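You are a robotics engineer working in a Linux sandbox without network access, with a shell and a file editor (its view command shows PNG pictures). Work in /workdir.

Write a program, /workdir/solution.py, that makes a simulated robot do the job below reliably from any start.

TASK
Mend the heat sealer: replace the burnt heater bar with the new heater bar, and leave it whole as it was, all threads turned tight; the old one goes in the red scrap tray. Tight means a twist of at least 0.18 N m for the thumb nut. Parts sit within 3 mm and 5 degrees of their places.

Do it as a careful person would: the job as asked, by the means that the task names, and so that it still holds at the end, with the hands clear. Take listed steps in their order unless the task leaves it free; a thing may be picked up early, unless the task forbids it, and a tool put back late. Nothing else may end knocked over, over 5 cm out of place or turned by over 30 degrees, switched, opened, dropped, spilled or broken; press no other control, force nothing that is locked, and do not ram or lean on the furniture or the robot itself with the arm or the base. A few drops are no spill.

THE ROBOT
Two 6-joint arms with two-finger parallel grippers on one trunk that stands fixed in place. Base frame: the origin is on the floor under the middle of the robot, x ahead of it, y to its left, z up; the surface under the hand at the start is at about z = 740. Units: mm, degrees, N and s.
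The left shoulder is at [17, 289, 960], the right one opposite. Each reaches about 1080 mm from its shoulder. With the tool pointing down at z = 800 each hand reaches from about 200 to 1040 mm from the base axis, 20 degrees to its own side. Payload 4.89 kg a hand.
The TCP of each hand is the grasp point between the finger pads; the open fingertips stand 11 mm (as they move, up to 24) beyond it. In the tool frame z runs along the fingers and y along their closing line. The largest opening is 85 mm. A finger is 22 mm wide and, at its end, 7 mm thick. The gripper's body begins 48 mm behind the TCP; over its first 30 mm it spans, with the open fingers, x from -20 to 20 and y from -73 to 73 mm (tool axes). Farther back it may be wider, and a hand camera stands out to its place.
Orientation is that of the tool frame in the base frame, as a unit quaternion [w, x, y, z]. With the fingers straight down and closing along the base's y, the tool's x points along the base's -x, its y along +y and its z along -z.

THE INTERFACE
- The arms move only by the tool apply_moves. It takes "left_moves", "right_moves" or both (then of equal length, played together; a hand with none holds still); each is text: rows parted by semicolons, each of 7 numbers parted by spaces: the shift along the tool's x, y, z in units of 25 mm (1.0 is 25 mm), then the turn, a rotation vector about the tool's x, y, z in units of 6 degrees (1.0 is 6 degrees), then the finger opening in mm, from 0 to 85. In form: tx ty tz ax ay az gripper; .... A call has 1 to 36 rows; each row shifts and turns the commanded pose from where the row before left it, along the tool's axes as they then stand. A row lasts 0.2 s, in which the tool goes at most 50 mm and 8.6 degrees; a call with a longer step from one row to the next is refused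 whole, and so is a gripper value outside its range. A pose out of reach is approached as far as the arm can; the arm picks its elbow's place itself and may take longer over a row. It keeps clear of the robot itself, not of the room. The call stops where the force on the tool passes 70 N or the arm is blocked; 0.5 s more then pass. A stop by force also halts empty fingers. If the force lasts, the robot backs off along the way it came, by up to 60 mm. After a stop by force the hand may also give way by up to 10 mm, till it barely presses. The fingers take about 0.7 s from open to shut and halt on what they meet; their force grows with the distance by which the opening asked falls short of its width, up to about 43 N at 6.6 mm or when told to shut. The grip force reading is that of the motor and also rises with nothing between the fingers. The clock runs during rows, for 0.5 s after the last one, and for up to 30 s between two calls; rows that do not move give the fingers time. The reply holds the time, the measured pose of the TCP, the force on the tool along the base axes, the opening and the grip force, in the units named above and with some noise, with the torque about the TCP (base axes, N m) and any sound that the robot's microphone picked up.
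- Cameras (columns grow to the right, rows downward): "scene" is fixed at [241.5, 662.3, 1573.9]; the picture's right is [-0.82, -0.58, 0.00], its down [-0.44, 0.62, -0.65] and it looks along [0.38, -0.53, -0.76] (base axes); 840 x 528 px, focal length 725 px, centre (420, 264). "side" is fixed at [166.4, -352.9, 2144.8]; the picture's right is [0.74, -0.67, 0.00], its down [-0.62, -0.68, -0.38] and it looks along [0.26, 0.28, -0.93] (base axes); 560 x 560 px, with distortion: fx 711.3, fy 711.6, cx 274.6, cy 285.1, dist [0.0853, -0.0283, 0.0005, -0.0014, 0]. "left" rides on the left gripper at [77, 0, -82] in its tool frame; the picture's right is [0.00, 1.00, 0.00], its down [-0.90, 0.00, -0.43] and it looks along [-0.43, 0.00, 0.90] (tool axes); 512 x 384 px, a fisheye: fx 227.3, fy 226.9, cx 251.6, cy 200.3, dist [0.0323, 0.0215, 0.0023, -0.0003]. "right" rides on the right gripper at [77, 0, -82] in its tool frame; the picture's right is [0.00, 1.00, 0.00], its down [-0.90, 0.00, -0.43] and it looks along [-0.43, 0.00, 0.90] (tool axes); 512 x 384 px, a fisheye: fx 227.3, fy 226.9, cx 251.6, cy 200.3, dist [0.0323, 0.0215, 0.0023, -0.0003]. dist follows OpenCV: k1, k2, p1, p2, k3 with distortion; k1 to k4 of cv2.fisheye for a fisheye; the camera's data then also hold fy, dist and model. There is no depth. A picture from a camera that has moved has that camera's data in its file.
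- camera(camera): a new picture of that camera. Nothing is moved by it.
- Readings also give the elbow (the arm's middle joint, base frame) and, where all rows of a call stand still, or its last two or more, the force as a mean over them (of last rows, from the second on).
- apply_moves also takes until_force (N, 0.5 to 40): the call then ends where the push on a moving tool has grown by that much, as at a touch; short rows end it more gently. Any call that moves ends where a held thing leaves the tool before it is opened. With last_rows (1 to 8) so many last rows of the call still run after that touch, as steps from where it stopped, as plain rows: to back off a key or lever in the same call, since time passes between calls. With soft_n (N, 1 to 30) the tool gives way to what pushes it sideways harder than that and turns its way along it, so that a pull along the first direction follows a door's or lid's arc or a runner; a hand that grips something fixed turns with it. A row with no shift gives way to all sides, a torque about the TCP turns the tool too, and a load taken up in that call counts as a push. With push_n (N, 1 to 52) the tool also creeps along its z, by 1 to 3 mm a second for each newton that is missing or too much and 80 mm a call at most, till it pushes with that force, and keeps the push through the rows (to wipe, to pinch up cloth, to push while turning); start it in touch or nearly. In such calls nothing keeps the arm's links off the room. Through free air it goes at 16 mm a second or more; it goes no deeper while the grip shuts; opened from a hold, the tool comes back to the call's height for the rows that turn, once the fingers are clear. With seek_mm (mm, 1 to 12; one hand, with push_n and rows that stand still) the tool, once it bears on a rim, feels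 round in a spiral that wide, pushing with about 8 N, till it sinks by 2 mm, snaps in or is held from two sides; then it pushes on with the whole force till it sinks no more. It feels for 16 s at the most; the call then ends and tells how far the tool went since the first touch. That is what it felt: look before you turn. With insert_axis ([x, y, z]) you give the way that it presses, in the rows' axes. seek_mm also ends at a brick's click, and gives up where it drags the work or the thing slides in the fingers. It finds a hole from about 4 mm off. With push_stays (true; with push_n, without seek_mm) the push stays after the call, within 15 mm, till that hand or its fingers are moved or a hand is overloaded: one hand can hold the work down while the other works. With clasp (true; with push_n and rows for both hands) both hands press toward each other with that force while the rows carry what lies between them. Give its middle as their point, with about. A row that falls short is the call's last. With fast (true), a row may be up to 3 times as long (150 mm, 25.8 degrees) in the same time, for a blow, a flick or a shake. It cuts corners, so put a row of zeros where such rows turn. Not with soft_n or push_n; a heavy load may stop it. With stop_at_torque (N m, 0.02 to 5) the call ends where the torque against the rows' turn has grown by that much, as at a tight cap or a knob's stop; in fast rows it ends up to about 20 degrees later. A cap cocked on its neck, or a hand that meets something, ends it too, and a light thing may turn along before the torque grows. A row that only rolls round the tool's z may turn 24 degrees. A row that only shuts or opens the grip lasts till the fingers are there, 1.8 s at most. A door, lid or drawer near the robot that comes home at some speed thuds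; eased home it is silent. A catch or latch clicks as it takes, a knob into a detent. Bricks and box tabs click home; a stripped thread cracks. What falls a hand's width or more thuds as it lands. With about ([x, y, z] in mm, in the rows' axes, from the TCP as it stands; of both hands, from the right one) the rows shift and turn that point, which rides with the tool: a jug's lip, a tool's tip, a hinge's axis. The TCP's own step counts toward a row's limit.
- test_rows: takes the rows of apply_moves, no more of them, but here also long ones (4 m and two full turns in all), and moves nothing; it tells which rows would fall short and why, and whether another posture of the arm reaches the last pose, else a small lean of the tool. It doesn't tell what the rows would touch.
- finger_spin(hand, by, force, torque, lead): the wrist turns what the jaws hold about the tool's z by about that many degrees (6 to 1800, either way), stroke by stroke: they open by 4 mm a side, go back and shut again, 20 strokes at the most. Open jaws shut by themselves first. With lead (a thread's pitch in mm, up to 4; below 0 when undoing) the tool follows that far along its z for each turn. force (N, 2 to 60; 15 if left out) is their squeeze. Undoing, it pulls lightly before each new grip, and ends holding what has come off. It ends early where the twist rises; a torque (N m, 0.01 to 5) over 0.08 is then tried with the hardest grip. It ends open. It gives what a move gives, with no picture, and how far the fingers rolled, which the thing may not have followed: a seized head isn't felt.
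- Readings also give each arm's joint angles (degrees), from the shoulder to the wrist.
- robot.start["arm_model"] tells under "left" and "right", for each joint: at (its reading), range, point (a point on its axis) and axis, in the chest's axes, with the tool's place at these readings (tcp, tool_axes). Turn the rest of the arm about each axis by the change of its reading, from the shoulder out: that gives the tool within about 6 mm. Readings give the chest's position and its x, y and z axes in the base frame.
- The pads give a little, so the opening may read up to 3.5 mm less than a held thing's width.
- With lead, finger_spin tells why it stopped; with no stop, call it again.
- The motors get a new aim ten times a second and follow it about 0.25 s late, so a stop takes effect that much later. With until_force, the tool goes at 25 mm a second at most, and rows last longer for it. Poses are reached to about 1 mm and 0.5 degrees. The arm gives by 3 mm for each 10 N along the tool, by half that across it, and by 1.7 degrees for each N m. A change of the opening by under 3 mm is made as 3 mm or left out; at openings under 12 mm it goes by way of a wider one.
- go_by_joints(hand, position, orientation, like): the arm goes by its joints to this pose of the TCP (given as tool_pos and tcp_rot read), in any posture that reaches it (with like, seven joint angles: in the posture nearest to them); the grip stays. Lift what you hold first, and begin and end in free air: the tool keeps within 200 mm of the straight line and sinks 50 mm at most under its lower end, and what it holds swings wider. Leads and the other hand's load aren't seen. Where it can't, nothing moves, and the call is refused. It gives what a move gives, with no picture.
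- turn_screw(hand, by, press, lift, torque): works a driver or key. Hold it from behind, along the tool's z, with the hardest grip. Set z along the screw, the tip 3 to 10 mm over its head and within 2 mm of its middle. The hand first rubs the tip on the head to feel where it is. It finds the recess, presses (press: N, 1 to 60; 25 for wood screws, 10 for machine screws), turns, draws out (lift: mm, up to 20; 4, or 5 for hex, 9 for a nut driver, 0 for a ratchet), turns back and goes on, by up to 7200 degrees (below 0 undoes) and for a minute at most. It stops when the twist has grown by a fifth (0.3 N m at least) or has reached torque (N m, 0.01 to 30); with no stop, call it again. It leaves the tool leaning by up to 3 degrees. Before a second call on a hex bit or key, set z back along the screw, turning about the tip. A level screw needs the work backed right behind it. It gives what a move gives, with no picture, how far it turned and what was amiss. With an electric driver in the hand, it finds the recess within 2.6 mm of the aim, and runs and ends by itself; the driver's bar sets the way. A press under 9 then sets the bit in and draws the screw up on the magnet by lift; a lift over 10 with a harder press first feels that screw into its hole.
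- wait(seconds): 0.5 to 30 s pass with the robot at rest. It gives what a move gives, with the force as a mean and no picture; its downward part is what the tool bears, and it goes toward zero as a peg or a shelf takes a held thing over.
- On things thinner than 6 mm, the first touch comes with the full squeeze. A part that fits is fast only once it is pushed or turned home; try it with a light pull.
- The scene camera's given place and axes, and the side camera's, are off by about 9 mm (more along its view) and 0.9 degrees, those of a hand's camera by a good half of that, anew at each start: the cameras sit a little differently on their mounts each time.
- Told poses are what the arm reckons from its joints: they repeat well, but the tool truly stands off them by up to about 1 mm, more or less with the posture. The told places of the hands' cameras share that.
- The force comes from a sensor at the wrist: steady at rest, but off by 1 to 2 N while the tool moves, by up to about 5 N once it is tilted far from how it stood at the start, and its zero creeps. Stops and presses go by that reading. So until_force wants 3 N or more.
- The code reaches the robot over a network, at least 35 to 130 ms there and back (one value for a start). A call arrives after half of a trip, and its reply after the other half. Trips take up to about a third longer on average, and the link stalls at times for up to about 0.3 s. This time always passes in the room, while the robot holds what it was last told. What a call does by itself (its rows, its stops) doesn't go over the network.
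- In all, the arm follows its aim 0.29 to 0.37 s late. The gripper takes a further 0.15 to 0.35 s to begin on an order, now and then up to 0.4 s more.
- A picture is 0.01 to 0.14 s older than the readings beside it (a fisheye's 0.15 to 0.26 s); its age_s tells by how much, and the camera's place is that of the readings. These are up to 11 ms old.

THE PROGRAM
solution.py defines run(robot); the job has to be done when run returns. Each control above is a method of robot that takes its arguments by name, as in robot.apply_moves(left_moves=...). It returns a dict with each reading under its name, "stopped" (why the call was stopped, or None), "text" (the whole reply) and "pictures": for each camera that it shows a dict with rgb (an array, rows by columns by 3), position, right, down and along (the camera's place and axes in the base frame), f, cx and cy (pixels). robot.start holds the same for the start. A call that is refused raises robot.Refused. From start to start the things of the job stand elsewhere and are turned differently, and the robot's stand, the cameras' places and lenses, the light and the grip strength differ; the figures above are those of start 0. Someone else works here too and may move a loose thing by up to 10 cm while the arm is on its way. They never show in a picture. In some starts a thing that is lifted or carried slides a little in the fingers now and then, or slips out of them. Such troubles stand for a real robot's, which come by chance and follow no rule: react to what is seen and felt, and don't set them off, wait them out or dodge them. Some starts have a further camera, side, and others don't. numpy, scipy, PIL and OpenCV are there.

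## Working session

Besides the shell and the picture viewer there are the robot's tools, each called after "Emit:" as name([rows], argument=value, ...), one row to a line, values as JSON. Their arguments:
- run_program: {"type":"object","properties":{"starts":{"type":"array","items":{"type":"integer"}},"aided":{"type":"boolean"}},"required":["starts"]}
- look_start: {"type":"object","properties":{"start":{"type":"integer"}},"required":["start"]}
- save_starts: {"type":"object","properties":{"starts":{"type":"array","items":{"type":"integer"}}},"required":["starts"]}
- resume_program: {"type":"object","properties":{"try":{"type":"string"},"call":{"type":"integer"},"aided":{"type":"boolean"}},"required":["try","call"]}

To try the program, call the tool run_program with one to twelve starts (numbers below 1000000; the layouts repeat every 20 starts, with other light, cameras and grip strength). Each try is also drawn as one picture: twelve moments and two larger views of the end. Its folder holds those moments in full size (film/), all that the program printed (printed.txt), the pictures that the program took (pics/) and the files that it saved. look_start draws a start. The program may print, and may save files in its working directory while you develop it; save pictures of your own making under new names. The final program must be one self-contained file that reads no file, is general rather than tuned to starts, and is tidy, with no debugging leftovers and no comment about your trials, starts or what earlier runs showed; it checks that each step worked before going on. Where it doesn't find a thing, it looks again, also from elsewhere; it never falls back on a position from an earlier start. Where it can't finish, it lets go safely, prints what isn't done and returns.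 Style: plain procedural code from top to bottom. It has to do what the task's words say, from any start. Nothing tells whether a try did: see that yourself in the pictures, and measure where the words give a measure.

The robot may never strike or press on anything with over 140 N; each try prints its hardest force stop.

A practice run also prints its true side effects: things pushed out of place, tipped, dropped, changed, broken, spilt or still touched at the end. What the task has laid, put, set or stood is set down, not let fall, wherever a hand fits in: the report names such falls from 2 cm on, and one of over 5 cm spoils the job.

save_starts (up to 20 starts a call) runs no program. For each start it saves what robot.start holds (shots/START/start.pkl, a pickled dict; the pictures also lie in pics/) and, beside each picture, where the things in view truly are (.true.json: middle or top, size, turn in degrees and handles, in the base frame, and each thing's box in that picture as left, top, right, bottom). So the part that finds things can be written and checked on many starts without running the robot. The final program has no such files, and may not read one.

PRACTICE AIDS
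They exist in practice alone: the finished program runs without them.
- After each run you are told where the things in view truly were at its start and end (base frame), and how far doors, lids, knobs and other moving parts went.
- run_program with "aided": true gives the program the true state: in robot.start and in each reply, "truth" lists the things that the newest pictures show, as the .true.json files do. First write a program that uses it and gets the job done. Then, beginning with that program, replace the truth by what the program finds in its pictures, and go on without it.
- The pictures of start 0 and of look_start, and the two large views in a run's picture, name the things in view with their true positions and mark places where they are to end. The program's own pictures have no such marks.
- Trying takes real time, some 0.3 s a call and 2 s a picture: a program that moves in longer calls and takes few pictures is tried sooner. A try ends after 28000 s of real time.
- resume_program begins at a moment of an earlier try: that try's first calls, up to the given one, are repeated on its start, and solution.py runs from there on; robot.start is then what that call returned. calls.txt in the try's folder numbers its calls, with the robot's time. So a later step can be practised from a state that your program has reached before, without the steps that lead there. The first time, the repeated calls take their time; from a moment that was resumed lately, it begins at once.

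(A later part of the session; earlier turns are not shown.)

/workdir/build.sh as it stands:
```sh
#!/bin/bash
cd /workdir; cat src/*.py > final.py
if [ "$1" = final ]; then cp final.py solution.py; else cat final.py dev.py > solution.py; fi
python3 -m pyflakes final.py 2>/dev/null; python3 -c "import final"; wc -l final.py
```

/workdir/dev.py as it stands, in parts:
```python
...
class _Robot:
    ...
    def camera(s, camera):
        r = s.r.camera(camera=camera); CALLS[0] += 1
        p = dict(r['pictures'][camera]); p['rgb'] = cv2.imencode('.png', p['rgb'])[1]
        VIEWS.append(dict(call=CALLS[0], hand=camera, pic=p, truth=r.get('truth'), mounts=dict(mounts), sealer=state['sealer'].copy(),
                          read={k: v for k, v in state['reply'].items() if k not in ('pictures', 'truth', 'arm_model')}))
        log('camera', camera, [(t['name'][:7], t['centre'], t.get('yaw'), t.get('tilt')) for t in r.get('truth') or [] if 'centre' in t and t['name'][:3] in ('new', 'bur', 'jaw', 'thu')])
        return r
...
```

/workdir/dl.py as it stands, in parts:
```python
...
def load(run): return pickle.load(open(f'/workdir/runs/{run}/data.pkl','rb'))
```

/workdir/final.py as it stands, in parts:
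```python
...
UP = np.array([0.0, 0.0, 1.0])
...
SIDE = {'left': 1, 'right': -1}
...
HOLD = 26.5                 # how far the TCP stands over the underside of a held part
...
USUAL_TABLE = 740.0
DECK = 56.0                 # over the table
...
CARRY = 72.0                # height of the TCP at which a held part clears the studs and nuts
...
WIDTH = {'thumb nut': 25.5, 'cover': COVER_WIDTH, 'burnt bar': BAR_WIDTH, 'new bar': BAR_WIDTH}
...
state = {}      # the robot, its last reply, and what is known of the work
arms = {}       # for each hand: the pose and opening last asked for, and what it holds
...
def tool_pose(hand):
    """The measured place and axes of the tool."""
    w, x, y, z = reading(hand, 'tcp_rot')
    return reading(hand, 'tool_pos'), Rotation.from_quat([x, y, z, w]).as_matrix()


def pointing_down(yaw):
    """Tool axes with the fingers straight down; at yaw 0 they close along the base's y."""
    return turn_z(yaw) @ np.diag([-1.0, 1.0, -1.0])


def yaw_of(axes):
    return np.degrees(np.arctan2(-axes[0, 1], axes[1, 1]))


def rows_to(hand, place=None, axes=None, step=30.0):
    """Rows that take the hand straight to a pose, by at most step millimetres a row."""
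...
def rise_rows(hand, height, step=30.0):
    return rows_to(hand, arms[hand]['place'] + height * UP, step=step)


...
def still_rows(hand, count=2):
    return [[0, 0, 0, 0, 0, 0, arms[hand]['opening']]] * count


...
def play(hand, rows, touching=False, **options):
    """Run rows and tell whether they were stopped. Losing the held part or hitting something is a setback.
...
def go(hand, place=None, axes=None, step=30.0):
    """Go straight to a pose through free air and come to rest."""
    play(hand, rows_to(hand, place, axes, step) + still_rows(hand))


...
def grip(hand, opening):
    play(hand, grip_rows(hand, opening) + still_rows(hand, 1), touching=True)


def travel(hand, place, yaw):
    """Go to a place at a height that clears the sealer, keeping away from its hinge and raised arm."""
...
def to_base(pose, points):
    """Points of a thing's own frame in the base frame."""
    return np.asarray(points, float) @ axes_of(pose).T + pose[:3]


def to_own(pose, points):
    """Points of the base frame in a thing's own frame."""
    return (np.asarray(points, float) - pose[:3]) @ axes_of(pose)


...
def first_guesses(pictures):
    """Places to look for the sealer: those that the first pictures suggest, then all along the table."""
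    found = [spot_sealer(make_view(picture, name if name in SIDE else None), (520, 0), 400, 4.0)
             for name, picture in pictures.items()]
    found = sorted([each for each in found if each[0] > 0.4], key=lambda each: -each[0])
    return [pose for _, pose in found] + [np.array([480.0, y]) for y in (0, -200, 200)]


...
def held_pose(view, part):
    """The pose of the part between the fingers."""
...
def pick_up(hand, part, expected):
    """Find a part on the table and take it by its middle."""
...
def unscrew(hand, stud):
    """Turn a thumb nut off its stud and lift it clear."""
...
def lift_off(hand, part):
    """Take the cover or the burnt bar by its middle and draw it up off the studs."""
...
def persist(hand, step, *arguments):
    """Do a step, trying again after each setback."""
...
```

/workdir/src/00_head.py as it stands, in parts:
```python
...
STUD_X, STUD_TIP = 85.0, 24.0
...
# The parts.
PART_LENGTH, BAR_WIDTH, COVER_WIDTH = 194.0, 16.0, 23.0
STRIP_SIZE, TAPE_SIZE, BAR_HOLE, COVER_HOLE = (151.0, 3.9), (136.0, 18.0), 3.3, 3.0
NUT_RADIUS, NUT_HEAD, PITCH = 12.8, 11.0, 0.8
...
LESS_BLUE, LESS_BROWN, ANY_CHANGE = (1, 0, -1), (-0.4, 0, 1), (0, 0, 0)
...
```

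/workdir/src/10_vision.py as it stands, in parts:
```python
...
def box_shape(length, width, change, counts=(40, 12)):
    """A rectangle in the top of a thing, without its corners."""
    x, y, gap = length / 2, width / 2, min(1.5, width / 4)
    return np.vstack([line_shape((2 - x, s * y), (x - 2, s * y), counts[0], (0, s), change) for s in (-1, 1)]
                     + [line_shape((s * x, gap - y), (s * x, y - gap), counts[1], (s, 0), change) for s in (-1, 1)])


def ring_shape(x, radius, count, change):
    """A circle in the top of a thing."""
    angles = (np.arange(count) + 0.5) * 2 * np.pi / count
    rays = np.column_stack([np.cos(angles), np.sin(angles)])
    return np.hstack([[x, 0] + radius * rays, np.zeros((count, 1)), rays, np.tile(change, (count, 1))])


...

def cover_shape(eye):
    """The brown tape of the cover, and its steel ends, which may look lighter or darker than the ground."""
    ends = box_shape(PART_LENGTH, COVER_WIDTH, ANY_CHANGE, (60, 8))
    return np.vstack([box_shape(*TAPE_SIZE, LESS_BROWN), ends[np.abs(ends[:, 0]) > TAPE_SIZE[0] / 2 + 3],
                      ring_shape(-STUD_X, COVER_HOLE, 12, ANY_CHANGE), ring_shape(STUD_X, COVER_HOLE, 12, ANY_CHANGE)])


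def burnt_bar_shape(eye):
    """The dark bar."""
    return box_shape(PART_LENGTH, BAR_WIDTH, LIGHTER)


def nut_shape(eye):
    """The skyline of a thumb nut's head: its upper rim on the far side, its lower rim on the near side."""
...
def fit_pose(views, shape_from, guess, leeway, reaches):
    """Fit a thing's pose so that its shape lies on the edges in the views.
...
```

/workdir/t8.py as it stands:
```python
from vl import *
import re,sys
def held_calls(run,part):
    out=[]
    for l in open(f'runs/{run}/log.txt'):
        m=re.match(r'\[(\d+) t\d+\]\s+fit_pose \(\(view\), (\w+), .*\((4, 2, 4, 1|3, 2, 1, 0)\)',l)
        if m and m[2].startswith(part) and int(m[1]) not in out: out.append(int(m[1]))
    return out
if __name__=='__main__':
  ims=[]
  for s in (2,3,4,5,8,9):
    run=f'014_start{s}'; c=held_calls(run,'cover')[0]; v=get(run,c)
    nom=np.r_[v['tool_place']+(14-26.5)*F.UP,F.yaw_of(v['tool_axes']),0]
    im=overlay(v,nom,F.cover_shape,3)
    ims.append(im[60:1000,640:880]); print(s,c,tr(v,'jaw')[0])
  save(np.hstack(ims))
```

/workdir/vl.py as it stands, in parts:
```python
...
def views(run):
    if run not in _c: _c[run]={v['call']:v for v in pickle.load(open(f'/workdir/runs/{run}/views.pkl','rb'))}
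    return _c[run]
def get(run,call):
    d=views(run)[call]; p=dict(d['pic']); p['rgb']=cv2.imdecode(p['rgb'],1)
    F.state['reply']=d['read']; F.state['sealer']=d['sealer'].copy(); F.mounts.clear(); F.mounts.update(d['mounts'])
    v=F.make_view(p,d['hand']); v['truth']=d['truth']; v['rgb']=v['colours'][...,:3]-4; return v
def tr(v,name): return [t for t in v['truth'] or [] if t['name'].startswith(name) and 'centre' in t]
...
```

```bash
cd /workdir && f(){ awk -v a=$2 -v b=$3 '{ if (match($0,/^\[[0-9]+/)) {n=substr($0,2,RLENGTH-1)+0; if (n>=a && n<=b) print} }' runs/$1/log.txt | grep -v "fit_pose\|plan_grip\|free_places\|-> None" | sed "s/('new hea[^)]*), //; s/('burnt[^)]*)//; s/('thumb[^)]*), //g;s/('thumb[^)]*), //g" | cut -c1-190; }; f 014_start2 272 283; echo; f 014_start6 304 315; echo; f 014_start9 250 266
```

```text
[272 t584] r n16  [530.9, -50.4, 825.9] e [-0.   0.2  1.3] yaw-0.0 F [5.6, -0.9, 0.0] T [0.07, -0.16, -0.01] w 22.8  
[273 t585] r n24 {'until_force': 4} [530.9, -50.6, 826.0] e [-0.  -0.  17.7] yaw-0.0 F [2.8, 0.0, -1.6] T [0.09, -0.06, -0.01] w 22.8 stopped in row 5 (right hand): the force on the tool cha
[274 t586] r n3  [531.4, -50.6, 828.1] e [ 0.5 -0.   0.1] yaw0.1 F [6.3, -0.6, -2.0] T [0.05, -0.09, -0.06] w 22.8  
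[275 t590] r n16  [530.7, -50.5, 825.8] e [-0.2  0.1  1.3] yaw0.1 F [7.1, -0.1, 1.6] T [0.07, -0.3, -0.01] w 22.8  
[276 t592] r n24 {'until_force': 4} [531.0, -50.7, 824.7] e [ 0.1 -0.1 16.4] yaw-0.0 F [5.9, -0.4, -3.0] T [0.05, -0.19, -0.01] w 22.8 stopped in row 6 (right hand): the force on the tool ch
[276 t592]    slide_on  -> False
[277 t594] r n3  [528.3, -50.4, 845.6] e [-2.6  0.2  0.3] yaw-0.0 F [-1.0, -0.2, -1.0] T [0.04, -0.1, -0.06] w 22.8  
[278 t596] r n8  [529.8, -50.7, 868.5] e [0.  0.1 0.3] yaw-0.0 F [0.1, -0.7, -1.1] T [0.11, 0.04, -0.02] w 22.8  
[279 t596] camera right [('jaw cov', [530.0, -50.0, 849.0], -90.0, 7), ]
[279 t596]    held_pose (view, cover) -> [527.85 -51.26 864.29  -0.1  -12.58]
[279 t596] >> clear_hand (right)
[279 t596] >> lay_aside (right, ([ 529.87 -270.84  740.2 ], [ 469.87 -270.92  740.2 ], [ 593.87 -270.75  740.2 ]))
[280 t601] r n21  [531.0, -270.7, 796.5] e [ 1.1  0.1 -0.2] yaw-0.0 F [0.1, -1.0, -0.2] T [0.15, 0.04, -0.02] w 22.8  
[281 t603] r n6 {'until_force': 6} [531.4, -270.8, 775.5] e [ 0.4 -0.1  1.8] yaw-0.0 F [0.8, -0.7, 4.2] T [0.12, 0.35, -0.01] w 22.8  
[282 t605] r n8 {'until_force': 5} [531.3, -270.4, 766.1] e [0.3 0.3 4.4] yaw0.1 F [0.9, -0.5, 2.0] T [0.07, 0.31, 0.01] w 22.8 stopped in row 8 (right hand): the force on the tool changed b
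[282 t605]    set_down (right, [ 529.87 -270.84  740.2 ], 0.06) -> -0.60
[283 t607] r n2  [531.1, -270.4, 766.1] e [-0.2  0.   0. ] yaw0.0 F [-0.3, -0.6, 0.0] T [0.11, -0.04, -0.02] w 32.0  

[304 t669] r n16  [531.0, 50.2, 821.6] e [-0.1  0.4  0.9] yaw-0.0 F [0.9, -0.4, 4.4] T [0.1, -0.15, 0.03] w 22.8  
[305 t671] r n13 {'until_force': 4} [531.0, 50.1, 821.8] e [-0.1  0.3  9.8] yaw-0.0 F [2.1, -0.5, 2.0] T [0.08, 0.03, -0.01] w 22.8 stopped in row 5 (right hand): the force on the tool chang
[306 t672] r n3  [531.3, 49.6, 823.5] e [ 0.2 -0.2 -0.3] yaw0.1 F [5.2, 0.2, -0.5] T [0.06, 0.2, 0.05] w 22.8  
[307 t676] r n16  [531.1, 50.0, 821.6] e [0.  0.2 1.3] yaw0.1 F [4.3, 0.0, 2.9] T [0.08, -0.08, 0.04] w 22.8  
[308 t678] r n12 {'until_force': 4} [531.2, 50.2, 821.8] e [0.1 0.4 9.8] yaw-0.0 F [2.4, 0.1, 1.8] T [0.03, 0.03, 0.04] w 22.8 stopped in row 4 (right hand): the force on the tool changed by
[308 t678]    slide_on  -> False
[309 t679] r n3  [530.0, 49.8, 848.9] e [-1.1 -0.  -0.1] yaw-0.0 F [1.5, -0.5, 0.2] T [0.07, 0.17, -0.02] w 22.8  
[310 t681] r n8  [529.2, 49.1, 867.4] e [ 0.4  0.3 -0.5] yaw-0.0 F [1.0, 0.1, 0.6] T [-0.01, 0.15, -0.01] w 22.8  
[311 t681] camera right [('jaw cov', [531.0, 49.0, 850.0], -90.0, 11), ]
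[311 t681]    held_pose (view, cover) -> [527.5   48.09 862.63  -0.17 -14.81]
[311 t681] >> clear_hand (right)
[311 t681] >> lay_aside (right, ([ 528.37 -190.96  739.9 ], [ 620.5  -147.22  739.9 ], [ 468.37 -190.8   739.9 ]))
[312 t687] r n22  [528.5, -190.4, 795.8] e [ 0.1  0.6 -0.6] yaw-0.0 F [1.1, -0.2, 1.0] T [0.04, 0.16, 0.02] w 22.8  
[313 t689] r n6 {'until_force': 6} [529.3, -190.3, 775.4] e [0.8 0.1 2. ] yaw-0.0 F [2.4, 0.2, 5.3] T [-0.01, 0.48, 0.0] w 22.8  
[314 t691] r n8 {'until_force': 5} [529.1, -190.7, 764.4] e [ 0.6 -0.3  3. ] yaw-0.0 F [1.1, -0.1, 2.4] T [-0.03, 0.29, 0.02] w 22.8 stopped in row 8 (right hand): the force on the tool chan
[314 t691]    set_down (right, [ 528.37 -190.96  739.9 ], -0.15) -> -2.00
[315 t693] r n2  [529.0, -190.7, 764.4] e [-0.1  0.   0. ] yaw0.0 F [1.0, 0.0, 1.1] T [-0.01, 0.15, 0.0] w 31.9  

[250 t529] r n3  [431.2, 49.7, 829.1] e [ 0.4  0.3 -0.5] yaw-0.5 F [10.4, 2.0, -3.3] T [-0.05, 0.09, 0.15] w 22.9  
[251 t533] r n16  [431.0, 49.5, 827.2] e [0.2 0.1 1.1] yaw-0.3 F [8.7, 1.8, 1.2] T [0.01, -0.27, 0.19] w 22.9  
[252 t534] r n25 {'until_force': 4} [431.2, 49.6, 826.8] e [ 0.4  0.2 18.2] yaw-0.3 F [1.0, 0.2, 0.2] T [0.02, -0.05, 0.04] w 22.9 stopped in row 5 (right hand): the force on the tool change
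[253 t536] r n3  [431.4, 49.1, 828.3] e [ 0.6 -0.3 -0.5] yaw-0.3 F [3.4, 1.4, -1.6] T [-0.07, 0.06, 0.09] w 22.9  
[254 t539] r n16  [431.3, 49.7, 827.3] e [0.5 0.3 2. ] yaw-0.7 F [2.5, 1.4, 2.5] T [-0.03, -0.25, 0.1] w 22.9  
[255 t542] r n24 {'until_force': 4} [431.0, 49.5, 824.7] e [ 0.2  0.1 16.1] yaw-0.6 F [4.0, 1.4, -1.3] T [0.01, -0.02, 0.08] w 22.9 stopped in row 7 (right hand): the force on the tool chang
[255 t542]    slide_on  -> False
[256 t543] r n3  [429.9, 50.0, 845.5] e [-0.9  0.6 -0.1] yaw-0.6 F [-0.2, 0.4, -0.4] T [-0.07, -0.02, 0.0] w 22.9  
[257 t545] r n8  [429.4, 48.4, 868.7] e [-0.2 -0.8  0.7] yaw-0.6 F [0.1, 0.2, 0.1] T [-0.04, 0.01, 0.02] w 22.9  
[258 t545] camera right [('jaw cov', [430.0, 49.0, 850.0], -91.0, 7), ]
[258 t545]    held_pose (view, cover) -> [428.91  47.88 857.08  -0.65  -6.74]
[258 t545] >> slide_on (right, [431.45  49.5  821.48], [[-0.99  0.   -0.12]
[259 t547] r n3  [431.4, 49.7, 851.8] e [-0.   0.2  0.3] yaw-0.1 F [-0.1, -0.2, 0.2] T [0.03, -0.02, 0.01] w 22.9  
[260 t548] r n3  [431.4, 49.7, 850.6] e [-0.   0.2  0.1] yaw-0.1 F [0.2, 0.3, 0.3] T [-0.06, 0.02, 0.02] w 22.9  
[261 t549] r n3  [431.4, 49.7, 849.3] e [-0.   0.2 -0.2] yaw-0.1 F [0.2, 0.4, 0.5] T [-0.07, 0.0, 0.03] w 22.9  
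[262 t557] r n36 {'until_force': 4} [432.2, 48.9, 824.0] e [ 0.8 -0.7  5.5] yaw-0.1 F [0.3, 0.3, 0.2] T [-0.04, 0.05, 0.03] w 22.9  
[263 t559] r n9 {'until_force': 4} [431.9, 49.2, 822.2] e [ 0.5 -0.4  3.7] yaw-0.1 F [0.0, 0.2, 0.9] T [-0.03, 0.05, 0.06] w 22.9 stopped in row 6 (right hand): the force on the tool changed
[263 t559]    slide_on  -> True
[264 t560] r n2  [431.8, 49.2, 822.2] e [-0.1  0.   0. ] yaw-0.1 F [0.0, 0.3, 0.3] T [-0.05, 0.0, 0.01] w 31.9  
[265 t562] r n4  [432.2, 49.4, 857.0] e [ 0.3  0.2 -0.2] yaw-0.1 F [-0.2, -0.1, 0.1] T [0.0, -0.01, 0.0] w 31.9  
[266 t563] r n2  [432.2, 49.4, 857.1] e [0.  0.  0.1] yaw-0.1 F [-0.1, -0.2, -0.2] T [0.01, 0.01, -0.01] w 45.1  
```

```bash
cd /workdir && python3 - <<'E'
p='src/10_vision.py'; s=open(p).read()
a=s.index('def cover_shape'); b=s.index('def burnt_bar_shape')
s=s[:a]+'''def cover_shape(eye):
    """The brown tape of the cover, and its steel ends, which may look lighter or darker than the ground.

    From afar the thin steel rim blurs into the tape, so the tape looks narrower and only half of it is used.
    """
    blur = max(np.linalg.norm(eye) - 100, 0) / 300
    tape = box_shape(TAPE_SIZE[0], TAPE_SIZE[1] - 2 * blur, LESS_BROWN)
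    ends = box_shape(PART_LENGTH, COVER_WIDTH, ANY_CHANGE, (60, 8))
    return np.vstack([tape[(tape[:, 0] * eye[0] > 0) | (tape[:, 3] != 0)], ends[np.abs(ends[:, 0]) > TAPE_SIZE[0] / 2 + 3]]
                     + [ring_shape(x, COVER_HOLE - blur, 12, ANY_CHANGE) for x in (-STUD_X, STUD_X)])


'''+s[b:]
open(p,'w').write(s)
p='src/00_head.py'; s=open(p).read()
s=s.replace("(136.0, 18.0), 3.3, 3.0","(136.4, 19.0), 3.3, 3.6").replace("194.0, 16.0, 23.0","194.0, 16.0, 22.2")
open(p,'w').write(s)
E
./build.sh; cat > t11.py <<'E'
from t8 import *
for s in (2,3,4,5,6,7,8,9):
    run=f'014_start{s}'; out=[]
    for c in held_calls(run,'cover'):
        v=get(run,c); t=tr(v,'jaw')[0]
        nom=np.r_[v['tool_place']+(14-26.5)*F.UP,F.yaw_of(v['tool_axes']),0]
        p,sh=F.fit_pose([v],F.cover_shape,nom,[4,2,4,1,4],(9,4,2,2))
        try: q=F.held_pose(v,'cover')
        except F.Setback: q=p*np.nan
        print(s,c,'%.2f'%sh,'err',(q[:3]-t['centre']-[0,0,7]).round(1),'yaw %.1f'%(q[3]-nom[3]),'pitch %.1f'%q[4],t['tilt'])
E
python3 t11.py
```

```text
1048 final.py
2 242 1.00 err [-0.5 -0.8  1. ] yaw 0.1 pitch -0.2 0
2 263 0.93 err [ 0.  -0.7  1.1] yaw -0.1 pitch -0.1 0
2 279 1.00 err [-0.8 -1.1  1. ] yaw 0.0 pitch -7.8 7
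2 300 0.93 err [ 0.5 -0.6  0.2] yaw 0.1 pitch -0.3 0
2 321 0.90 err [-0.4 -1.   1. ] yaw 0.1 pitch -0.2 0
2 337 1.00 err [-1.1 -0.7  0.5] yaw 0.1 pitch -7.7 7
2 358 0.97 err [ 0.5 -1.3  1.3] yaw -0.1 pitch 0.1 0
2 379 0.90 err [ 0.2 -1.4  0.2] yaw 0.1 pitch -0.3 0
2 395 1.00 err [-1.  -0.9  1.4] yaw 0.0 pitch -8.6 8
3 247 0.91 err [ 1.1  0.5 -0.1] yaw -0.0 pitch -0.1 0
3 268 0.84 err [1.4 0.3 0.6] yaw 0.1 pitch -0.1 0
3 289 0.77 err [ 1.2 -0.1  0.2] yaw 0.2 pitch -0.5 0
3 305 0.80 err [1.2 0.  0.3] yaw 0.0 pitch 1.8 2
3 322 0.93 err [ 0.9 -0.3  0.4] yaw 0.2 pitch 0.1 0
3 343 0.84 err [0.9 0.2 0.6] yaw -0.0 pitch -0.2 0
3 359 0.79 err [1.1 0.6 0.5] yaw 0.1 pitch 2.2 2
3 375 0.73 err [ 1.5  0.1 -0.1] yaw 0.1 pitch 3.0 3
4 247 0.91 err [0.7 0.8 0.7] yaw -0.1 pitch -0.0 0
4 263 0.82 err [1.  0.8 0.6] yaw 0.0 pitch 1.9 2
4 286 0.84 err [0.2 0.3 0.7] yaw -0.1 pitch -0.4 0
4 302 0.82 err [0.7 1.2 0.5] yaw -0.1 pitch 1.2 1
4 319 0.87 err [0.2 1.  0.4] yaw -0.2 pitch 0.0 0
4 335 0.77 err [0.1 0.9 0.4] yaw 0.0 pitch 1.6 2
5 242 0.84 err [0.6 0.8 0.8] yaw -0.1 pitch 0.0 0
5 261 0.84 err [-0.1  0.7  0.7] yaw -0.2 pitch -0.2 0
5 282 0.89 err [0.1 0.9 0.8] yaw -0.2 pitch -0.1 0
5 305 0.84 err [-0.2  1.4  0.8] yaw 0.1 pitch -0.5 0
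5 326 0.82 err [-0.2  0.8  0.7] yaw -0.0 pitch -0.4 0
6 242 0.91 err [-0.1 -0.4  0.9] yaw 0.1 pitch 0.2 0
6 263 0.88 err [-0.1 -1.   0.2] yaw -0.0 pitch 0.0 0
6 279 0.92 err [-1.  -0.3  0.5] yaw -0.2 pitch -4.1 4
6 295 0.71 err [-1.6 -0.7  0.5] yaw -0.3 pitch -8.4 8
6 311 0.68 err [-2.2 -0.9 -0.1] yaw -0.2 pitch -11.2 11
6 332 0.83 err [-0.6 -0.7 -0.1] yaw -0.1 pitch -0.2 1
6 348 0.95 err [-1.3 -0.4  0.4] yaw -0.1 pitch -6.0 6
6 369 0.95 err [-1.  -0.3  0.6] yaw -0.2 pitch 0.2 0
6 390 0.92 err [-0.  -0.8  1. ] yaw -0.1 pitch 0.5 1
6 406 0.94 err [-1.2 -0.3  0.6] yaw -0.4 pitch -3.6 4
6 422 0.93 err [-0.9 -0.6 -0.2] yaw -0.4 pitch -7.4 7
6 443 0.88 err [-0.1 -1.1  1. ] yaw -0.1 pitch 0.4 0
7 242 0.75 err [ 0.3  0.2 -0.5] yaw 0.5 pitch 0.2 0
7 263 0.82 err [0.3 0.5 0.1] yaw 0.1 pitch -0.1 1
7 284 0.80 err [-0.2  0.4  0.1] yaw 0.1 pitch 0.2 0
7 300 0.77 err [0.2 0.2 0.1] yaw 0.2 pitch 0.8 1
7 321 0.84 err [ 0.6 -0.3  0.5] yaw 0.2 pitch 0.0 0
7 342 0.82 err [0.6 0.4 0.7] yaw 0.0 pitch 0.1 0
7 359 0.79 err [0.6 0.7 0.6] yaw 0.3 pitch 1.9 2
7 380 0.86 err [ 0.3  0.7 -0.1] yaw -0.0 pitch -0.2 0
8 242 0.84 err [0.4 0.7 0.3] yaw 0.0 pitch 0.0 0
8 263 0.84 err [ 0.2 -0.1  0.8] yaw 0.1 pitch 0.1 0
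8 279 0.91 err [-0.6  0.5 -0.1] yaw 0.4 pitch -4.1 4
8 295 0.69 err [-0.6  0.1  0.4] yaw 0.2 pitch -8.8 9
8 316 0.86 err [1.  0.4 0.6] yaw 0.1 pitch 0.2 0
8 337 0.82 err [0.4 0.6 0.7] yaw -0.0 pitch 0.2 0
8 358 0.86 err [0.8 0.1 0.1] yaw 0.2 pitch 0.1 0
8 379 0.86 err [0.  0.7 0. ] yaw 0.2 pitch 0.3 0
9 242 0.91 err [-0.1 -0.6  0.8] yaw 0.0 pitch 0.0 0
9 258 0.95 err [-1.  -1.1 -0.1] yaw -0.2 pitch -6.7 7
```

```bash
cd /workdir && cat > exp_drop.py <<'E'

def survey(hand, key, near):
    grip(hand, 85)
    found = []
    for own in ([20, -120, 220], [-90, -60, 200], [20, 80, 220]):
        travel(hand, to_base(state['sealer'], own), state['sealer'][3])
        r = state['robot'].camera(camera=hand)
        found = [t for t in r['truth'] if t['name'].startswith(key) and 'centre' in t and all(np.linalg.norm(np.array(t['centre'])-n) > 3 for n in near)]
        if found: return found[0]
def drop_test(hand, part, key, x0, rng, skip, count):
    for n in range(count):
        h = 32 + HOLD if part == 'thumb nut' else 60
        travel(hand, to_base(state['sealer'], [x0, 0, CARRY]), state['sealer'][3]) if n else None
        go(hand, to_base(state['sealer'], [x0, 0, h]), pointing_down(state['sealer'][3]))
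        rows = rows_to(hand, to_base(state['sealer'], [x0, -108, h]), step=18) + rise_rows(hand, -72, 18)
        k = int(rng.integers(0, 7)) if part == 'thumb nut' else int(rng.integers(0, 3))
        arms[hand]['holds'] = None
        rows = rows[:k] + [r[:6] + [WIDTH[part] + 8] for r in rows[k:k + 4]]
        arms[hand]['opening'] = WIDTH[part] + 8
        play(hand, rows + still_rows(hand, 8), touching=True)
        arms[hand]['place'] = tool_pose(hand)[0]
        go(hand, arms[hand]['place'] + 40 * UP)
        t = survey(hand, key, skip)
        if t is None:
            print(key, 'k', k, 'LOST'); return None
        own = to_own(state['sealer'], t['centre'])
        print(key, 'k', k, 'dx %.0f y %.0f z %.0f tilt %d yaw %d' % (own[0] - x0, own[1], own[2], t['tilt'], t['yaw']))
        if t['tilt'] > 3 or own[2] > -40 or abs(own[1]) < 75 or n == count - 1: return np.array(t['centre'])
        try: pick_up(hand, part, np.array(t['centre']))
        except Setback as s:
            print(s); return np.array(t['centre'])
def _run(robot):
    state.update(robot=robot, reply=robot.start, sealer=np.array([0, 0, USUAL_TABLE + DECK, 0, 0]), studs=[(-STUD_X, 0), (STUD_X, 0)], risen=[0, 0], free=[])
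    for hand in SIDE:
        place, axes = tool_pose(hand)
        arms[hand] = {'place': place, 'axes': axes, 'opening': 85, 'readings': 0, 'holds': None}
    h = 'right'; rng = np.random.default_rng(int(abs(robot.start['right_tool_pos'][0] * 10)))
    persist(h, bring_in, first_guesses(robot.start['pictures']), True)
    unscrew(h, 0)
    a = drop_test(h, 'thumb nut', 'thumb', -85, rng, [to_base(state['sealer'], [85, 0, 22])], 5)
    unscrew(h, 1)
    drop_test(h, 'thumb nut', 'thumb', 70, rng, [a] if a is not None else [], 5)
    lift_off(h, 'cover'); drop_test(h, 'cover', 'jaw', 0, rng, [], 3)
    lift_off(h, 'burnt bar'); drop_test(h, 'burnt bar', 'burnt', 0, rng, [], 3)
E
cat final.py dev.py exp_drop.py > solution.py
```

```text
(no output)
```

Emit:
run_program(starts=[0,2,7,9,10,11,13,14], aided=true)

```text
start 0: the program ran to its end; ended at 384 s after 175 calls; force stops 0; side effects: none; picture: runs/015_start0/film.png
truly, at the start (base frame, mm): new heater bar middle [484.0, -267.0, 746.0], turned 135.0 degrees; jaw cover middle [530.0, -100.0, 803.0], turned -90.0 degrees; thumb nut middle [445.0, -100.0, 818.0], turned -90.0 degrees; thumb nut middle [615.0, -100.0, 818.0], turned -90.0 degrees; red scrap tray top [540.0, 160.0, 744.0], turned -90.0 degrees; heat sealer arm middle [776.0, -100.0, 986.0], turned to 120.0 degrees (shut 0.0, open 120.0); red scrap tray middle [540.0, 160.0, 755.0], turned -90.0 degrees; returned heat sealer middle [558.0, -100.0, 801.0], turned -90.0 degrees; leaflet middle [881.0, 263.0, 873.0], turned -87.0 degrees
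truly, at the end (base frame, mm): new heater bar middle [484.0, -267.0, 746.0], turned 136.0 degrees; jaw cover middle [532.0, -185.0, 751.0], turned -82.0 degrees; thumb nut middle [435.0, -168.0, 748.0], turned 161.0 degrees; thumb nut middle [532.0, -250.0, 753.0], turned 3.0 degrees; burnt heater bar middle [530.0, -100.0, 802.0], turned -90.0 degrees; red scrap tray top [540.0, 160.0, 744.0], turned -90.0 degrees; returned heat sealer middle [557.0, -100.0, 801.0], turned -90.0 degrees; red scrap tray middle [540.0, 160.0, 755.0], turned -90.0 degrees; heat sealer arm middle [776.0, -100.0, 986.0], turned to 120.0 degrees (shut 0.0, open 120.0)
truly, parts that move: heat sealer arm turns from 0 (shut) to 120 (open) degrees: 120 at the start, 120 to 120 on the way, 120 at the end
thumb k 4 dx -9 y -67 z -47 tilt 180 yaw 161
thumb k 1 dx 1 y -37 z 9 tilt 0 yaw -151
jaw k 2 dx 2 y -84 z -44 tilt 90 yaw -82
Traceback (most recent call last):
  File "solution.py", line 1096, in run
    try: _run(_Robot(robot))
         ~~~~^^^^^^^^^^^^^^^
  File "solution.py", line 1143, in _run
    lift_off(h, 'burnt bar'); drop_test(h, 'burnt bar', 'burnt', 0, rng, [], 3)
    ~~~~~~~~^^^^^^^^^^^^^^^^
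  File "solution.py", line 864, in lift_off
    if play(hand, rise_rows(hand, STUD_TIP + 6, 3.0), until_force=12):
       ~~~~^^^^^^^^^^^^^^^^^^^^^^^^^^^^^^^^^^^^^^^^^^^^^^^^^^^^^^^^^^
  File "solution.py", line 145, in play
    raise Setback(f'the {lost} slipped out of the fingers')
<run_path>.Setback: the burnt bar slipped out of the fingers

time 384.3 calls 175

start 2: the program ran to its end; ended at 461 s after 223 calls; force stops 0; side effects: none; picture: runs/015_start2/film.png
truly, at the start (base frame, mm): new heater bar middle [602.0, -211.0, 746.0], turned 28.0 degrees; jaw cover middle [530.0, -50.0, 803.0], turned -90.0 degrees; thumb nut middle [445.0, -50.0, 818.0], turned -90.0 degrees; thumb nut middle [615.0, -50.0, 818.0], turned -90.0 degrees; red scrap tray top [540.0, 210.0, 744.0], turned -90.0 degrees; heat sealer arm middle [776.0, -50.0, 986.0], turned to 120.0 degrees (shut 0.0, open 120.0); red scrap tray middle [540.0, 210.0, 755.0], turned -90.0 degrees; returned heat sealer middle [557.0, -50.0, 801.0], turned -90.0 degrees; leaflet middle [872.0, 338.0, 873.0], turned -109.0 degrees
truly, at the end (base frame, mm): new heater bar middle [601.0, -211.0, 746.0], turned 28.0 degrees; jaw cover middle [530.0, -69.0, 807.0], turned -139.0 degrees; thumb nut middle [457.0, -104.0, 753.0], turned 163.0 degrees; thumb nut middle [599.0, -158.0, 748.0], turned 38.0 degrees; burnt heater bar middle [530.0, -50.0, 802.0], turned -90.0 degrees; red scrap tray top [540.0, 210.0, 744.0], turned -90.0 degrees; returned heat sealer middle [557.0, -50.0, 801.0], turned -90.0 degrees; heat sealer arm middle [776.0, -50.0, 986.0], turned to 120.0 degrees (shut 0.0, open 120.0); red scrap tray middle [540.0, 210.0, 755.0], turned -90.0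 degrees
truly, parts that move: heat sealer arm turns from 0 (shut) to 120 (open) degrees: 120 at the start, 120 to 120 on the way, 120 at the end
thumb k 0 dx -2 y -78 z -48 tilt 0 yaw -154
thumb k 5 dx 0 y -100 z -48 tilt 0 yaw 144
thumb k 6 dx 12 y -53 z -43 tilt 90 yaw 163
thumb k 6 dx -0 y -107 z -48 tilt 0 yaw 38
the fingers met something on their way to the thumb nut
jaw k 0 dx 0 y -18 z 11 tilt 90 yaw 116
Traceback (most recent call last):
  File "solution.py", line 1096, in run
    try: _run(_Robot(robot))
         ~~~~^^^^^^^^^^^^^^^
  File "solution.py", line 1143, in _run
    lift_off(h, 'burnt bar'); drop_test(h, 'burnt bar', 'burnt', 0, rng, [], 3)
    ~~~~~~~~^^^^^^^^^^^^^^^^
  File "solution.py", line 862, in lift_off
    reach_round(hand, part, to_base(state['sealer'], [0, 0, HOLD]), state['sealer'][3])
    ~~~~~~~~~~~^^^^^^^^^^^^^^^^^^^^^^^^^^^^^^^^^^^^^^^^^^^^^^^^^^^^^^^^^^^^^^^^^^^^^^^^
  File "solution.py", line 776, in reach_round
    raise Setback(f'the fingers met something on their way to the {part}')
<run_path>.Setback: the fingers met something on their way to the burnt bar

time 460.9 calls 223

start 7: the program ran to its end; ended at 369 s after 174 calls; force stops 0; side effects: none; picture: runs/015_start7/film.png
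truly, at the start (base frame, mm): new heater bar middle [510.0, -278.0, 746.0], turned -174.0 degrees; jaw cover middle [580.0, -50.0, 803.0], turned -90.0 degrees; thumb nut middle [495.0, -50.0, 818.0], turned -90.0 degrees; thumb nut middle [665.0, -50.0, 818.0], turned -90.0 degrees; red scrap tray top [590.0, 210.0, 744.0], turned -90.0 degrees; red scrap tray middle [590.0, 210.0, 755.0], turned -90.0 degrees; returned heat sealer middle [607.0, -50.0, 801.0], turned -90.0 degrees; heat sealer arm middle [826.0, -50.0, 986.0], turned to 120.0 degrees (shut 0.0, open 120.0)
truly, at the end (base frame, mm): new heater bar middle [510.0, -278.0, 746.0], turned -174.0 degrees; jaw cover middle [580.0, -54.0, 812.0], turned -90.0 degrees; thumb nut middle [496.0, -86.0, 804.0], turned -151.0 degrees; thumb nut middle [660.0, -298.0, 748.0], turned 175.0 degrees; burnt heater bar middle [580.0, -49.0, 802.0], turned -90.0 degrees; red scrap tray top [590.0, 210.0, 744.0], turned -90.0 degrees; returned heat sealer middle [607.0, -50.0, 801.0], turned -90.0 degrees; heat sealer arm middle [826.0, -50.0, 986.0], turned to 120.0 degrees (shut 0.0, open 120.0); red scrap tray middle [590.0, 210.0, 755.0], turned -90.0 degrees
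truly, parts that move: heat sealer arm turns from 0 (shut) to 120 (open) degrees: 120 at the start, 120 to 120 on the way, 120 at the end
thumb k 1 dx 1 y -36 z 8 tilt 0 yaw -151
thumb k 6 dx 10 y -248 z -48 tilt 180 yaw 175
jaw k 0 dx 0 y -4 z 16 tilt 39 yaw -90
Traceback (most recent call last):
  File "solution.py", line 1096, in run
    try: _run(_Robot(robot))
         ~~~~^^^^^^^^^^^^^^^
  File "solution.py", line 1143, in _run
    lift_off(h, 'burnt bar'); drop_test(h, 'burnt bar', 'burnt', 0, rng, [], 3)
    ~~~~~~~~^^^^^^^^^^^^^^^^
  File "solution.py", line 862, in lift_off
    reach_round(hand, part, to_base(state['sealer'], [0, 0, HOLD]), state['sealer'][3])
    ~~~~~~~~~~~^^^^^^^^^^^^^^^^^^^^^^^^^^^^^^^^^^^^^^^^^^^^^^^^^^^^^^^^^^^^^^^^^^^^^^^^
  File "solution.py", line 776, in reach_round
    raise Setback(f'the fingers met something on their way to the {part}')
<run_path>.Setback: the fingers met something on their way to the burnt bar

time 368.7 calls 174

start 9: the program ran to its end; ended at 381 s after 181 calls; force stops 0; side effects: none; picture: runs/015_start9/film.png
truly, at the start (base frame, mm): new heater bar middle [458.0, -103.0, 746.0], turned -74.0 degrees; jaw cover middle [430.0, 50.0, 803.0], turned -90.0 degrees; thumb nut middle [345.0, 50.0, 818.0], turned -90.0 degrees; thumb nut middle [515.0, 50.0, 818.0], turned -90.0 degrees; red scrap tray top [440.0, 310.0, 744.0], turned -90.0 degrees; heat sealer arm middle [676.0, 50.0, 986.0], turned to 120.0 degrees (shut 0.0, open 120.0); red scrap tray middle [440.0, 310.0, 755.0], turned -90.0 degrees; leaflet middle [785.0, 259.0, 873.0], turned -104.0 degrees; returned heat sealer middle [458.0, 50.0, 801.0], turned -90.0 degrees
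truly, at the end (base frame, mm): new heater bar middle [458.0, -103.0, 746.0], turned -74.0 degrees; jaw cover middle [423.0, -26.0, 751.0], turned -94.0 degrees; thumb nut middle [357.0, -75.0, 751.0], turned 168.0 degrees; thumb nut middle [522.0, -194.0, 748.0], turned 178.0 degrees; burnt heater bar middle [430.0, 13.0, 802.0], turned -91.0 degrees; red scrap tray top [440.0, 310.0, 744.0], turned -90.0 degrees; heat sealer arm middle [676.0, 50.0, 986.0], turned to 120.0 degrees (shut 0.0, open 120.0); returned heat sealer middle [457.0, 50.0, 801.0], turned -90.0 degrees; red scrap tray middle [440.0, 310.0, 755.0], turned -90.0 degrees
truly, parts that move: heat sealer arm turns from 0 (shut) to 120 (open) degrees: 120 at the start, 120 to 120 on the way, 120 at the end
thumb k 4 dx 13 y -124 z -45 tilt 42 yaw 168
thumb k 5 dx 23 y -243 z -48 tilt 180 yaw 178
jaw k 0 dx -6 y -75 z -45 tilt 90 yaw -94
burnt k 1 dx 1 y -36 z 6 tilt 0 yaw -91
time 380.8 calls 181

start 10: the program ran to its end; ended at 431 s after 209 calls; force stops 0; side effects: none; picture: runs/015_start10/film.png
truly, at the start (base frame, mm): new heater bar middle [502.0, -167.0, 746.0], turned 153.0 degrees; jaw cover middle [430.0, 50.0, 803.0], turned -90.0 degrees; thumb nut middle [345.0, 50.0, 818.0], turned -90.0 degrees; thumb nut middle [515.0, 50.0, 818.0], turned -90.0 degrees; red scrap tray top [440.0, 310.0, 744.0], turned -90.0 degrees; heat sealer arm middle [676.0, 50.0, 986.0], turned to 120.0 degrees (shut 0.0, open 120.0); leaflet middle [726.0, 441.0, 873.0], turned -75.0 degrees; returned heat sealer middle [458.0, 50.0, 801.0], turned -90.0 degrees; red scrap tray middle [440.0, 310.0, 755.0], turned -90.0 degrees; taped carton middle [850.0,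 -500.0, 810.0], turned -93.0 degrees
truly, at the end (base frame, mm): new heater bar middle [502.0, -167.0, 746.0], turned 153.0 degrees; jaw cover middle [423.0, -59.0, 747.0], turned 79.0 degrees; thumb nut middle [572.0, -20.0, 753.0], turned -70.0 degrees; thumb nut middle [502.0, -28.0, 748.0], turned -149.0 degrees; burnt heater bar middle [430.0, 21.0, 802.0], turned -89.0 degrees; red scrap tray top [440.0, 310.0, 744.0], turned -90.0 degrees; heat sealer arm middle [676.0, 50.0, 986.0], turned to 120.0 degrees (shut 0.0, open 120.0); returned heat sealer middle [457.0, 50.0, 801.0], turned -90.0 degrees; red scrap tray middle [440.0, 310.0, 755.0], turned -90.0 degrees
truly, parts that move: heat sealer arm turns from 0 (shut) to 120 (open) degrees: 120 at the start, 120 to 120 on the way, 120 at the end
thumb k 6 dx -1 y -121 z -48 tilt 0 yaw -154
the fingers did not close on the thumb nut
thumb k 0 dx -236 y -86 z -48 tilt 0 yaw -143
thumb k 1 dx -1 y -22 z 25 tilt 0 yaw -141
jaw k 1 dx -9 y -110 z -49 tilt 180 yaw 79
burnt k 1 dx -1 y -30 z 6 tilt 0 yaw -89
time 430.7 calls 209

start 11: the program ran to its end; ended at 415 s after 198 calls; force stops 0; side effects: none; picture: runs/015_start11/film.png
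truly, at the start (base frame, mm): new heater bar middle [473.0, -235.0, 746.0], turned -167.0 degrees; jaw cover middle [530.0, 0.0, 803.0], turned -90.0 degrees; thumb nut middle [445.0, 0.0, 818.0], turned -90.0 degrees; thumb nut middle [615.0, 0.0, 818.0], turned -90.0 degrees; burnt heater bar middle [530.0, 0.0, 802.0], turned -90.0 degrees; red scrap tray top [540.0, 260.0, 744.0], turned -90.0 degrees; leaflet middle [866.0, 252.0, 873.0], turned -89.0 degrees; heat sealer arm middle [776.0, 0.0, 986.0], turned to 120.0 degrees (shut 0.0, open 120.0); red scrap tray middle [540.0, 260.0, 755.0], turned -90.0 degrees; returned heat sealer middle [558.0, 0.0, 801.0], turned -90.0 degrees
truly, at the end (base frame, mm): new heater bar middle [473.0, -235.0, 746.0], turned -167.0 degrees; jaw cover middle [536.0, -96.0, 747.0], turned 102.0 degrees; thumb nut middle [444.0, -62.0, 748.0], turned 149.0 degrees; thumb nut middle [598.0, -134.0, 748.0], turned -156.0 degrees; burnt heater bar middle [530.0, -27.0, 802.0], turned -90.0 degrees; red scrap tray top [540.0, 260.0, 744.0], turned -90.0 degrees; heat sealer arm middle [776.0, 0.0, 986.0], turned to 120.0 degrees (shut 0.0, open 120.0); returned heat sealer middle [557.0, 0.0, 801.0], turned -90.0 degrees
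truly, parts that move: heat sealer arm turns from 0 (shut) to 120 (open) degrees: 120 at the start, 120 to 120 on the way, 120 at the end
thumb k 6 dx 0 y -110 z -48 tilt 0 yaw -155
thumb k 5 dx -1 y -62 z -48 tilt 180 yaw 149
thumb k 2 dx -5 y -97 z -45 tilt 42 yaw -157
jaw k 2 dx 6 y -95 z -49 tilt 180 yaw 102
burnt k 1 dx 0 y -26 z 6 tilt 0 yaw -90
time 415.0 calls 198

start 13: the program ran to its end; ended at 370 s after 174 calls; force stops 0; side effects: none; picture: runs/015_start13/film.png
truly, at the start (base frame, mm): new heater bar middle [569.0, -225.0, 746.0], turned -171.0 degrees; jaw cover middle [580.0, 0.0, 803.0], turned -90.0 degrees; thumb nut middle [495.0, 0.0, 818.0], turned -90.0 degrees; thumb nut middle [665.0, 0.0, 818.0], turned -90.0 degrees; red scrap tray top [590.0, 260.0, 744.0], turned -90.0 degrees; red scrap tray middle [590.0, 260.0, 755.0], turned -90.0 degrees; heat sealer arm middle [826.0, 0.0, 986.0], turned to 120.0 degrees (shut 0.0, open 120.0); returned heat sealer middle [608.0, 0.0, 801.0], turned -90.0 degrees; leaflet middle [879.0, 381.0, 873.0], turned -89.0 degrees
truly, at the end (base frame, mm): new heater bar middle [569.0, -225.0, 746.0], turned -171.0 degrees; jaw cover middle [580.0, -4.0, 812.0], turned -90.0 degrees; thumb nut middle [485.0, -152.0, 748.0], turned 130.0 degrees; thumb nut middle [647.0, -79.0, 748.0], turned 157.0 degrees; red scrap tray top [590.0, 260.0, 744.0], turned -90.0 degrees; returned heat sealer middle [607.0, 0.0, 801.0], turned -90.0 degrees; heat sealer arm middle [826.0, 0.0, 986.0], turned to 120.0 degrees (shut 0.0, open 120.0); red scrap tray middle [590.0, 260.0, 755.0], turned -90.0 degrees
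truly, parts that move: heat sealer arm turns from 0 (shut) to 120 (open) degrees: 120 at the start, 120 to 120 on the way, 120 at the end
thumb k 2 dx -10 y -151 z -48 tilt 180 yaw 130
thumb k 6 dx -2 y -79 z -48 tilt 180 yaw 157
jaw k 0 dx 1 y -4 z 16 tilt 39 yaw -90
Traceback (most recent call last):
  File "solution.py", line 1096, in run
    try: _run(_Robot(robot))
         ~~~~^^^^^^^^^^^^^^^
  File "solution.py", line 1143, in _run
    lift_off(h, 'burnt bar'); drop_test(h, 'burnt bar', 'burnt', 0, rng, [], 3)
    ~~~~~~~~^^^^^^^^^^^^^^^^
  File "solution.py", line 862, in lift_off
    reach_round(hand, part, to_base(state['sealer'], [0, 0, HOLD]), state['sealer'][3])
    ~~~~~~~~~~~^^^^^^^^^^^^^^^^^^^^^^^^^^^^^^^^^^^^^^^^^^^^^^^^^^^^^^^^^^^^^^^^^^^^^^^^
  File "solution.py", line 776, in reach_round
    raise Setback(f'the fingers met something on their way to the {part}')
<run_path>.Setback: the fingers met something on their way to the burnt bar

time 369.5 calls 174

start 14: the program ran to its end; ended at 418 s after 196 calls; force stops 0; side effects: none; picture: runs/015_start14/film.png
truly, at the start (base frame, mm): new heater bar middle [537.0, -112.0, 746.0], turned -83.0 degrees; jaw cover middle [430.0, 0.0, 803.0], turned -90.0 degrees; thumb nut middle [345.0, 0.0, 818.0], turned -90.0 degrees; thumb nut middle [515.0, 0.0, 818.0], turned -90.0 degrees; red scrap tray top [440.0, 260.0, 744.0], turned -90.0 degrees; heat sealer arm middle [676.0, 0.0, 986.0], turned to 120.0 degrees (shut 0.0, open 120.0); leaflet middle [765.0, 317.0, 873.0], turned -90.0 degrees; returned heat sealer middle [458.0, 0.0, 801.0], turned -90.0 degrees; red scrap tray middle [440.0, 260.0, 755.0], turned -90.0 degrees
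truly, at the end (base frame, mm): new heater bar middle [537.0, -112.0, 746.0], turned -83.0 degrees; jaw cover middle [429.0, -4.0, 812.0], turned -90.0 degrees; thumb nut middle [343.0, -63.0, 753.0], turned -179.0 degrees; thumb nut middle [509.0, -136.0, 751.0], turned 27.0 degrees; burnt heater bar middle [430.0, 1.0, 802.0], turned -90.0 degrees; red scrap tray top [440.0, 260.0, 744.0], turned -90.0 degrees; returned heat sealer middle [457.0, 0.0, 801.0], turned -90.0 degrees; heat sealer arm middle [676.0, 0.0, 986.0], turned to 120.0 degrees (shut 0.0, open 120.0); red scrap tray middle [440.0, 260.0, 755.0], turned -90.0 degrees
truly, parts that move: heat sealer arm turns from 0 (shut) to 120 (open) degrees: 120 at the start, 120 to 120 on the way, 120 at the end
thumb k 5 dx 0 y -94 z -48 tilt 0 yaw -150
thumb k 4 dx -2 y -64 z -43 tilt 90 yaw -179
thumb k 2 dx 9 y -138 z -45 tilt 42 yaw 27
jaw k 0 dx -0 y -5 z 16 tilt 39 yaw -90
Traceback (most recent call last):
  File "solution.py", line 1096, in run
    try: _run(_Robot(robot))
         ~~~~^^^^^^^^^^^^^^^
  File "solution.py", line 1143, in _run
    lift_off(h, 'burnt bar'); drop_test(h, 'burnt bar', 'burnt', 0, rng, [], 3)
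    ~~~~~~~~^^^^^^^^^^^^^^^^
  File "solution.py", line 862, in lift_off
    reach_round(hand, part, to_base(state['sealer'], [0, 0, HOLD]), state['sealer'][3])
    ~~~~~~~~~~~^^^^^^^^^^^^^^^^^^^^^^^^^^^^^^^^^^^^^^^^^^^^^^^^^^^^^^^^^^^^^^^^^^^^^^^^
  File "solution.py", line 776, in reach_round
    raise Setback(f'the fingers met something on their way to the {part}')
<run_path>.Setback: the fingers met something on their way to the burnt bar

time 417.5 calls 196
```

```bash
cd /workdir && cat > moved.py <<'E'
from vl import *
import sys,glob
for d in sorted(sum([glob.glob(f'runs/{a}_start*') for a in sys.argv[1:]],[])):
    run=d[5:]; last={}; out=[]
    for c,v in views(run).items():
        for t in v['truth'] or []:
            k=t['name']
            if 'centre' not in t or k[:3] in('thu','jaw','bur','hea'): continue
            p=np.array(t['centre'])
            if k in last and np.abs(p-last[k][1]).max()>2.5 and abs(p[2]-last[k][1][2])<3 and not (k[:3]=='new' and p[2]>760): out.append(f"{k[:10]} {last[k][0]}->{c} {last[k][1][:2]}->{p[:2]}")
            last[k]=(c,p)
    print(run,'; '.join(out))
E
python3 moved.py 013 014 015; grep "camera right" runs/014_start4/log.txt | grep -o "^\[[0-9]* \|'thumb n', [^)]*" | tr '\n' ' ' | sed 's/\[\([0-9]*\)  /\n\1 /g' | awk '{k=$1; $1=""; if ($0!=p) print k,$0; p=$0}' | cut -c1-150; grep -n "set_down (right" runs/014_start4/log.txt | head -4
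```

```text
013_start0 
013_start1 
013_start12 new heater 332->345 [668.  41.]->[ 561. -338.]
013_start18 
014_start2 
014_start3 
014_start4 
014_start5 
014_start6 
014_start7 
014_start8 
014_start9 
015_start0 
015_start10 
015_start11 
015_start13 
015_start14 
015_start2 
015_start7 
015_start9 
3  'thumb n', [445.0, -50.0, 818.0], -90.0, 0 'thumb n', [615.0, -50.0, 818.0], -90.0, 0
86  'thumb n', [530.0, -49.0, 851.0], 46.0, 1 'thumb n', [615.0, -50.0, 818.0], -90.0, 0
94  'thumb n', [585.0, -166.0, 748.0], 45.0, 0 'thumb n', [615.0, -50.0, 818.0], -90.0, 0
157  'thumb n', [585.0, -166.0, 748.0], 45.0, 0 'thumb n', [530.0, -50.0, 850.0], -149.0, 0
165  'thumb n', [585.0, -166.0, 748.0], 45.0, 0 'thumb n', [486.0, -270.0, 748.0], -149.0, 0
105:[89 t196]    set_down (right, [ 585.86 -165.35  740.3 ], -0.06) -> -2.30
184:[160 t350]    set_down (right, [ 485.71 -269.24  740.3 ], -0.07) -> 0.30
207:[176 t382]    set_down (right, [ 529.5  -349.13  740.3 ], -0.05) -> -0.40
375:[266 t569]    set_down (right, [ 633.68 -245.19  740.3 ], -0.04) -> 0.20
```

```bash
cd /workdir && cat > moved0.py <<'E'
from vl import *
import sys,glob
for d in sorted(sum([glob.glob(f'runs/{a}_start*') for a in sys.argv[1:]],[])):
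    run=d[5:]; s=int(run.split('start')[1])%20
    T={t['name']:t for t in pickle.load(open(f'shots/{s}/start.pkl','rb')).get('truth') or [] if 'centre' in t}
    if not T:
        import json
        for f in glob.glob(f'shots/{s}/pics/*.true.json'):
            j=json.load(open(f)); j=j if isinstance(j,list) else j.get('things',j)
            T.update({t['name']:t for t in j if 'centre' in t})
    seen=set(); out=[]
    for c,v in views(run).items():
        for t in v['truth'] or []:
            k=t['name']
            if 'centre' in t and k in T and k not in seen and k[:3] not in ('thu','bur'):
                seen.add(k)
                if np.abs(np.array(t['centre'])-T[k]['centre']).max()>2.5: out.append(f"{k} {T[k]['centre']}->{t['centre']} at {c}")
    print(run,len(seen),out)
E
python3 moved0.py 013 014 015
```

```text
013_start0 6 []
013_start1 6 []
013_start12 6 []
013_start18 6 []
014_start2 6 []
014_start3 6 []
014_start4 6 []
014_start5 6 []
014_start6 6 []
014_start7 5 []
014_start8 6 []
014_start9 6 []
015_start0 5 []
015_start10 6 []
015_start11 6 []
015_start13 6 []
015_start14 6 []
015_start2 5 []
015_start7 5 []
015_start9 6 []
```

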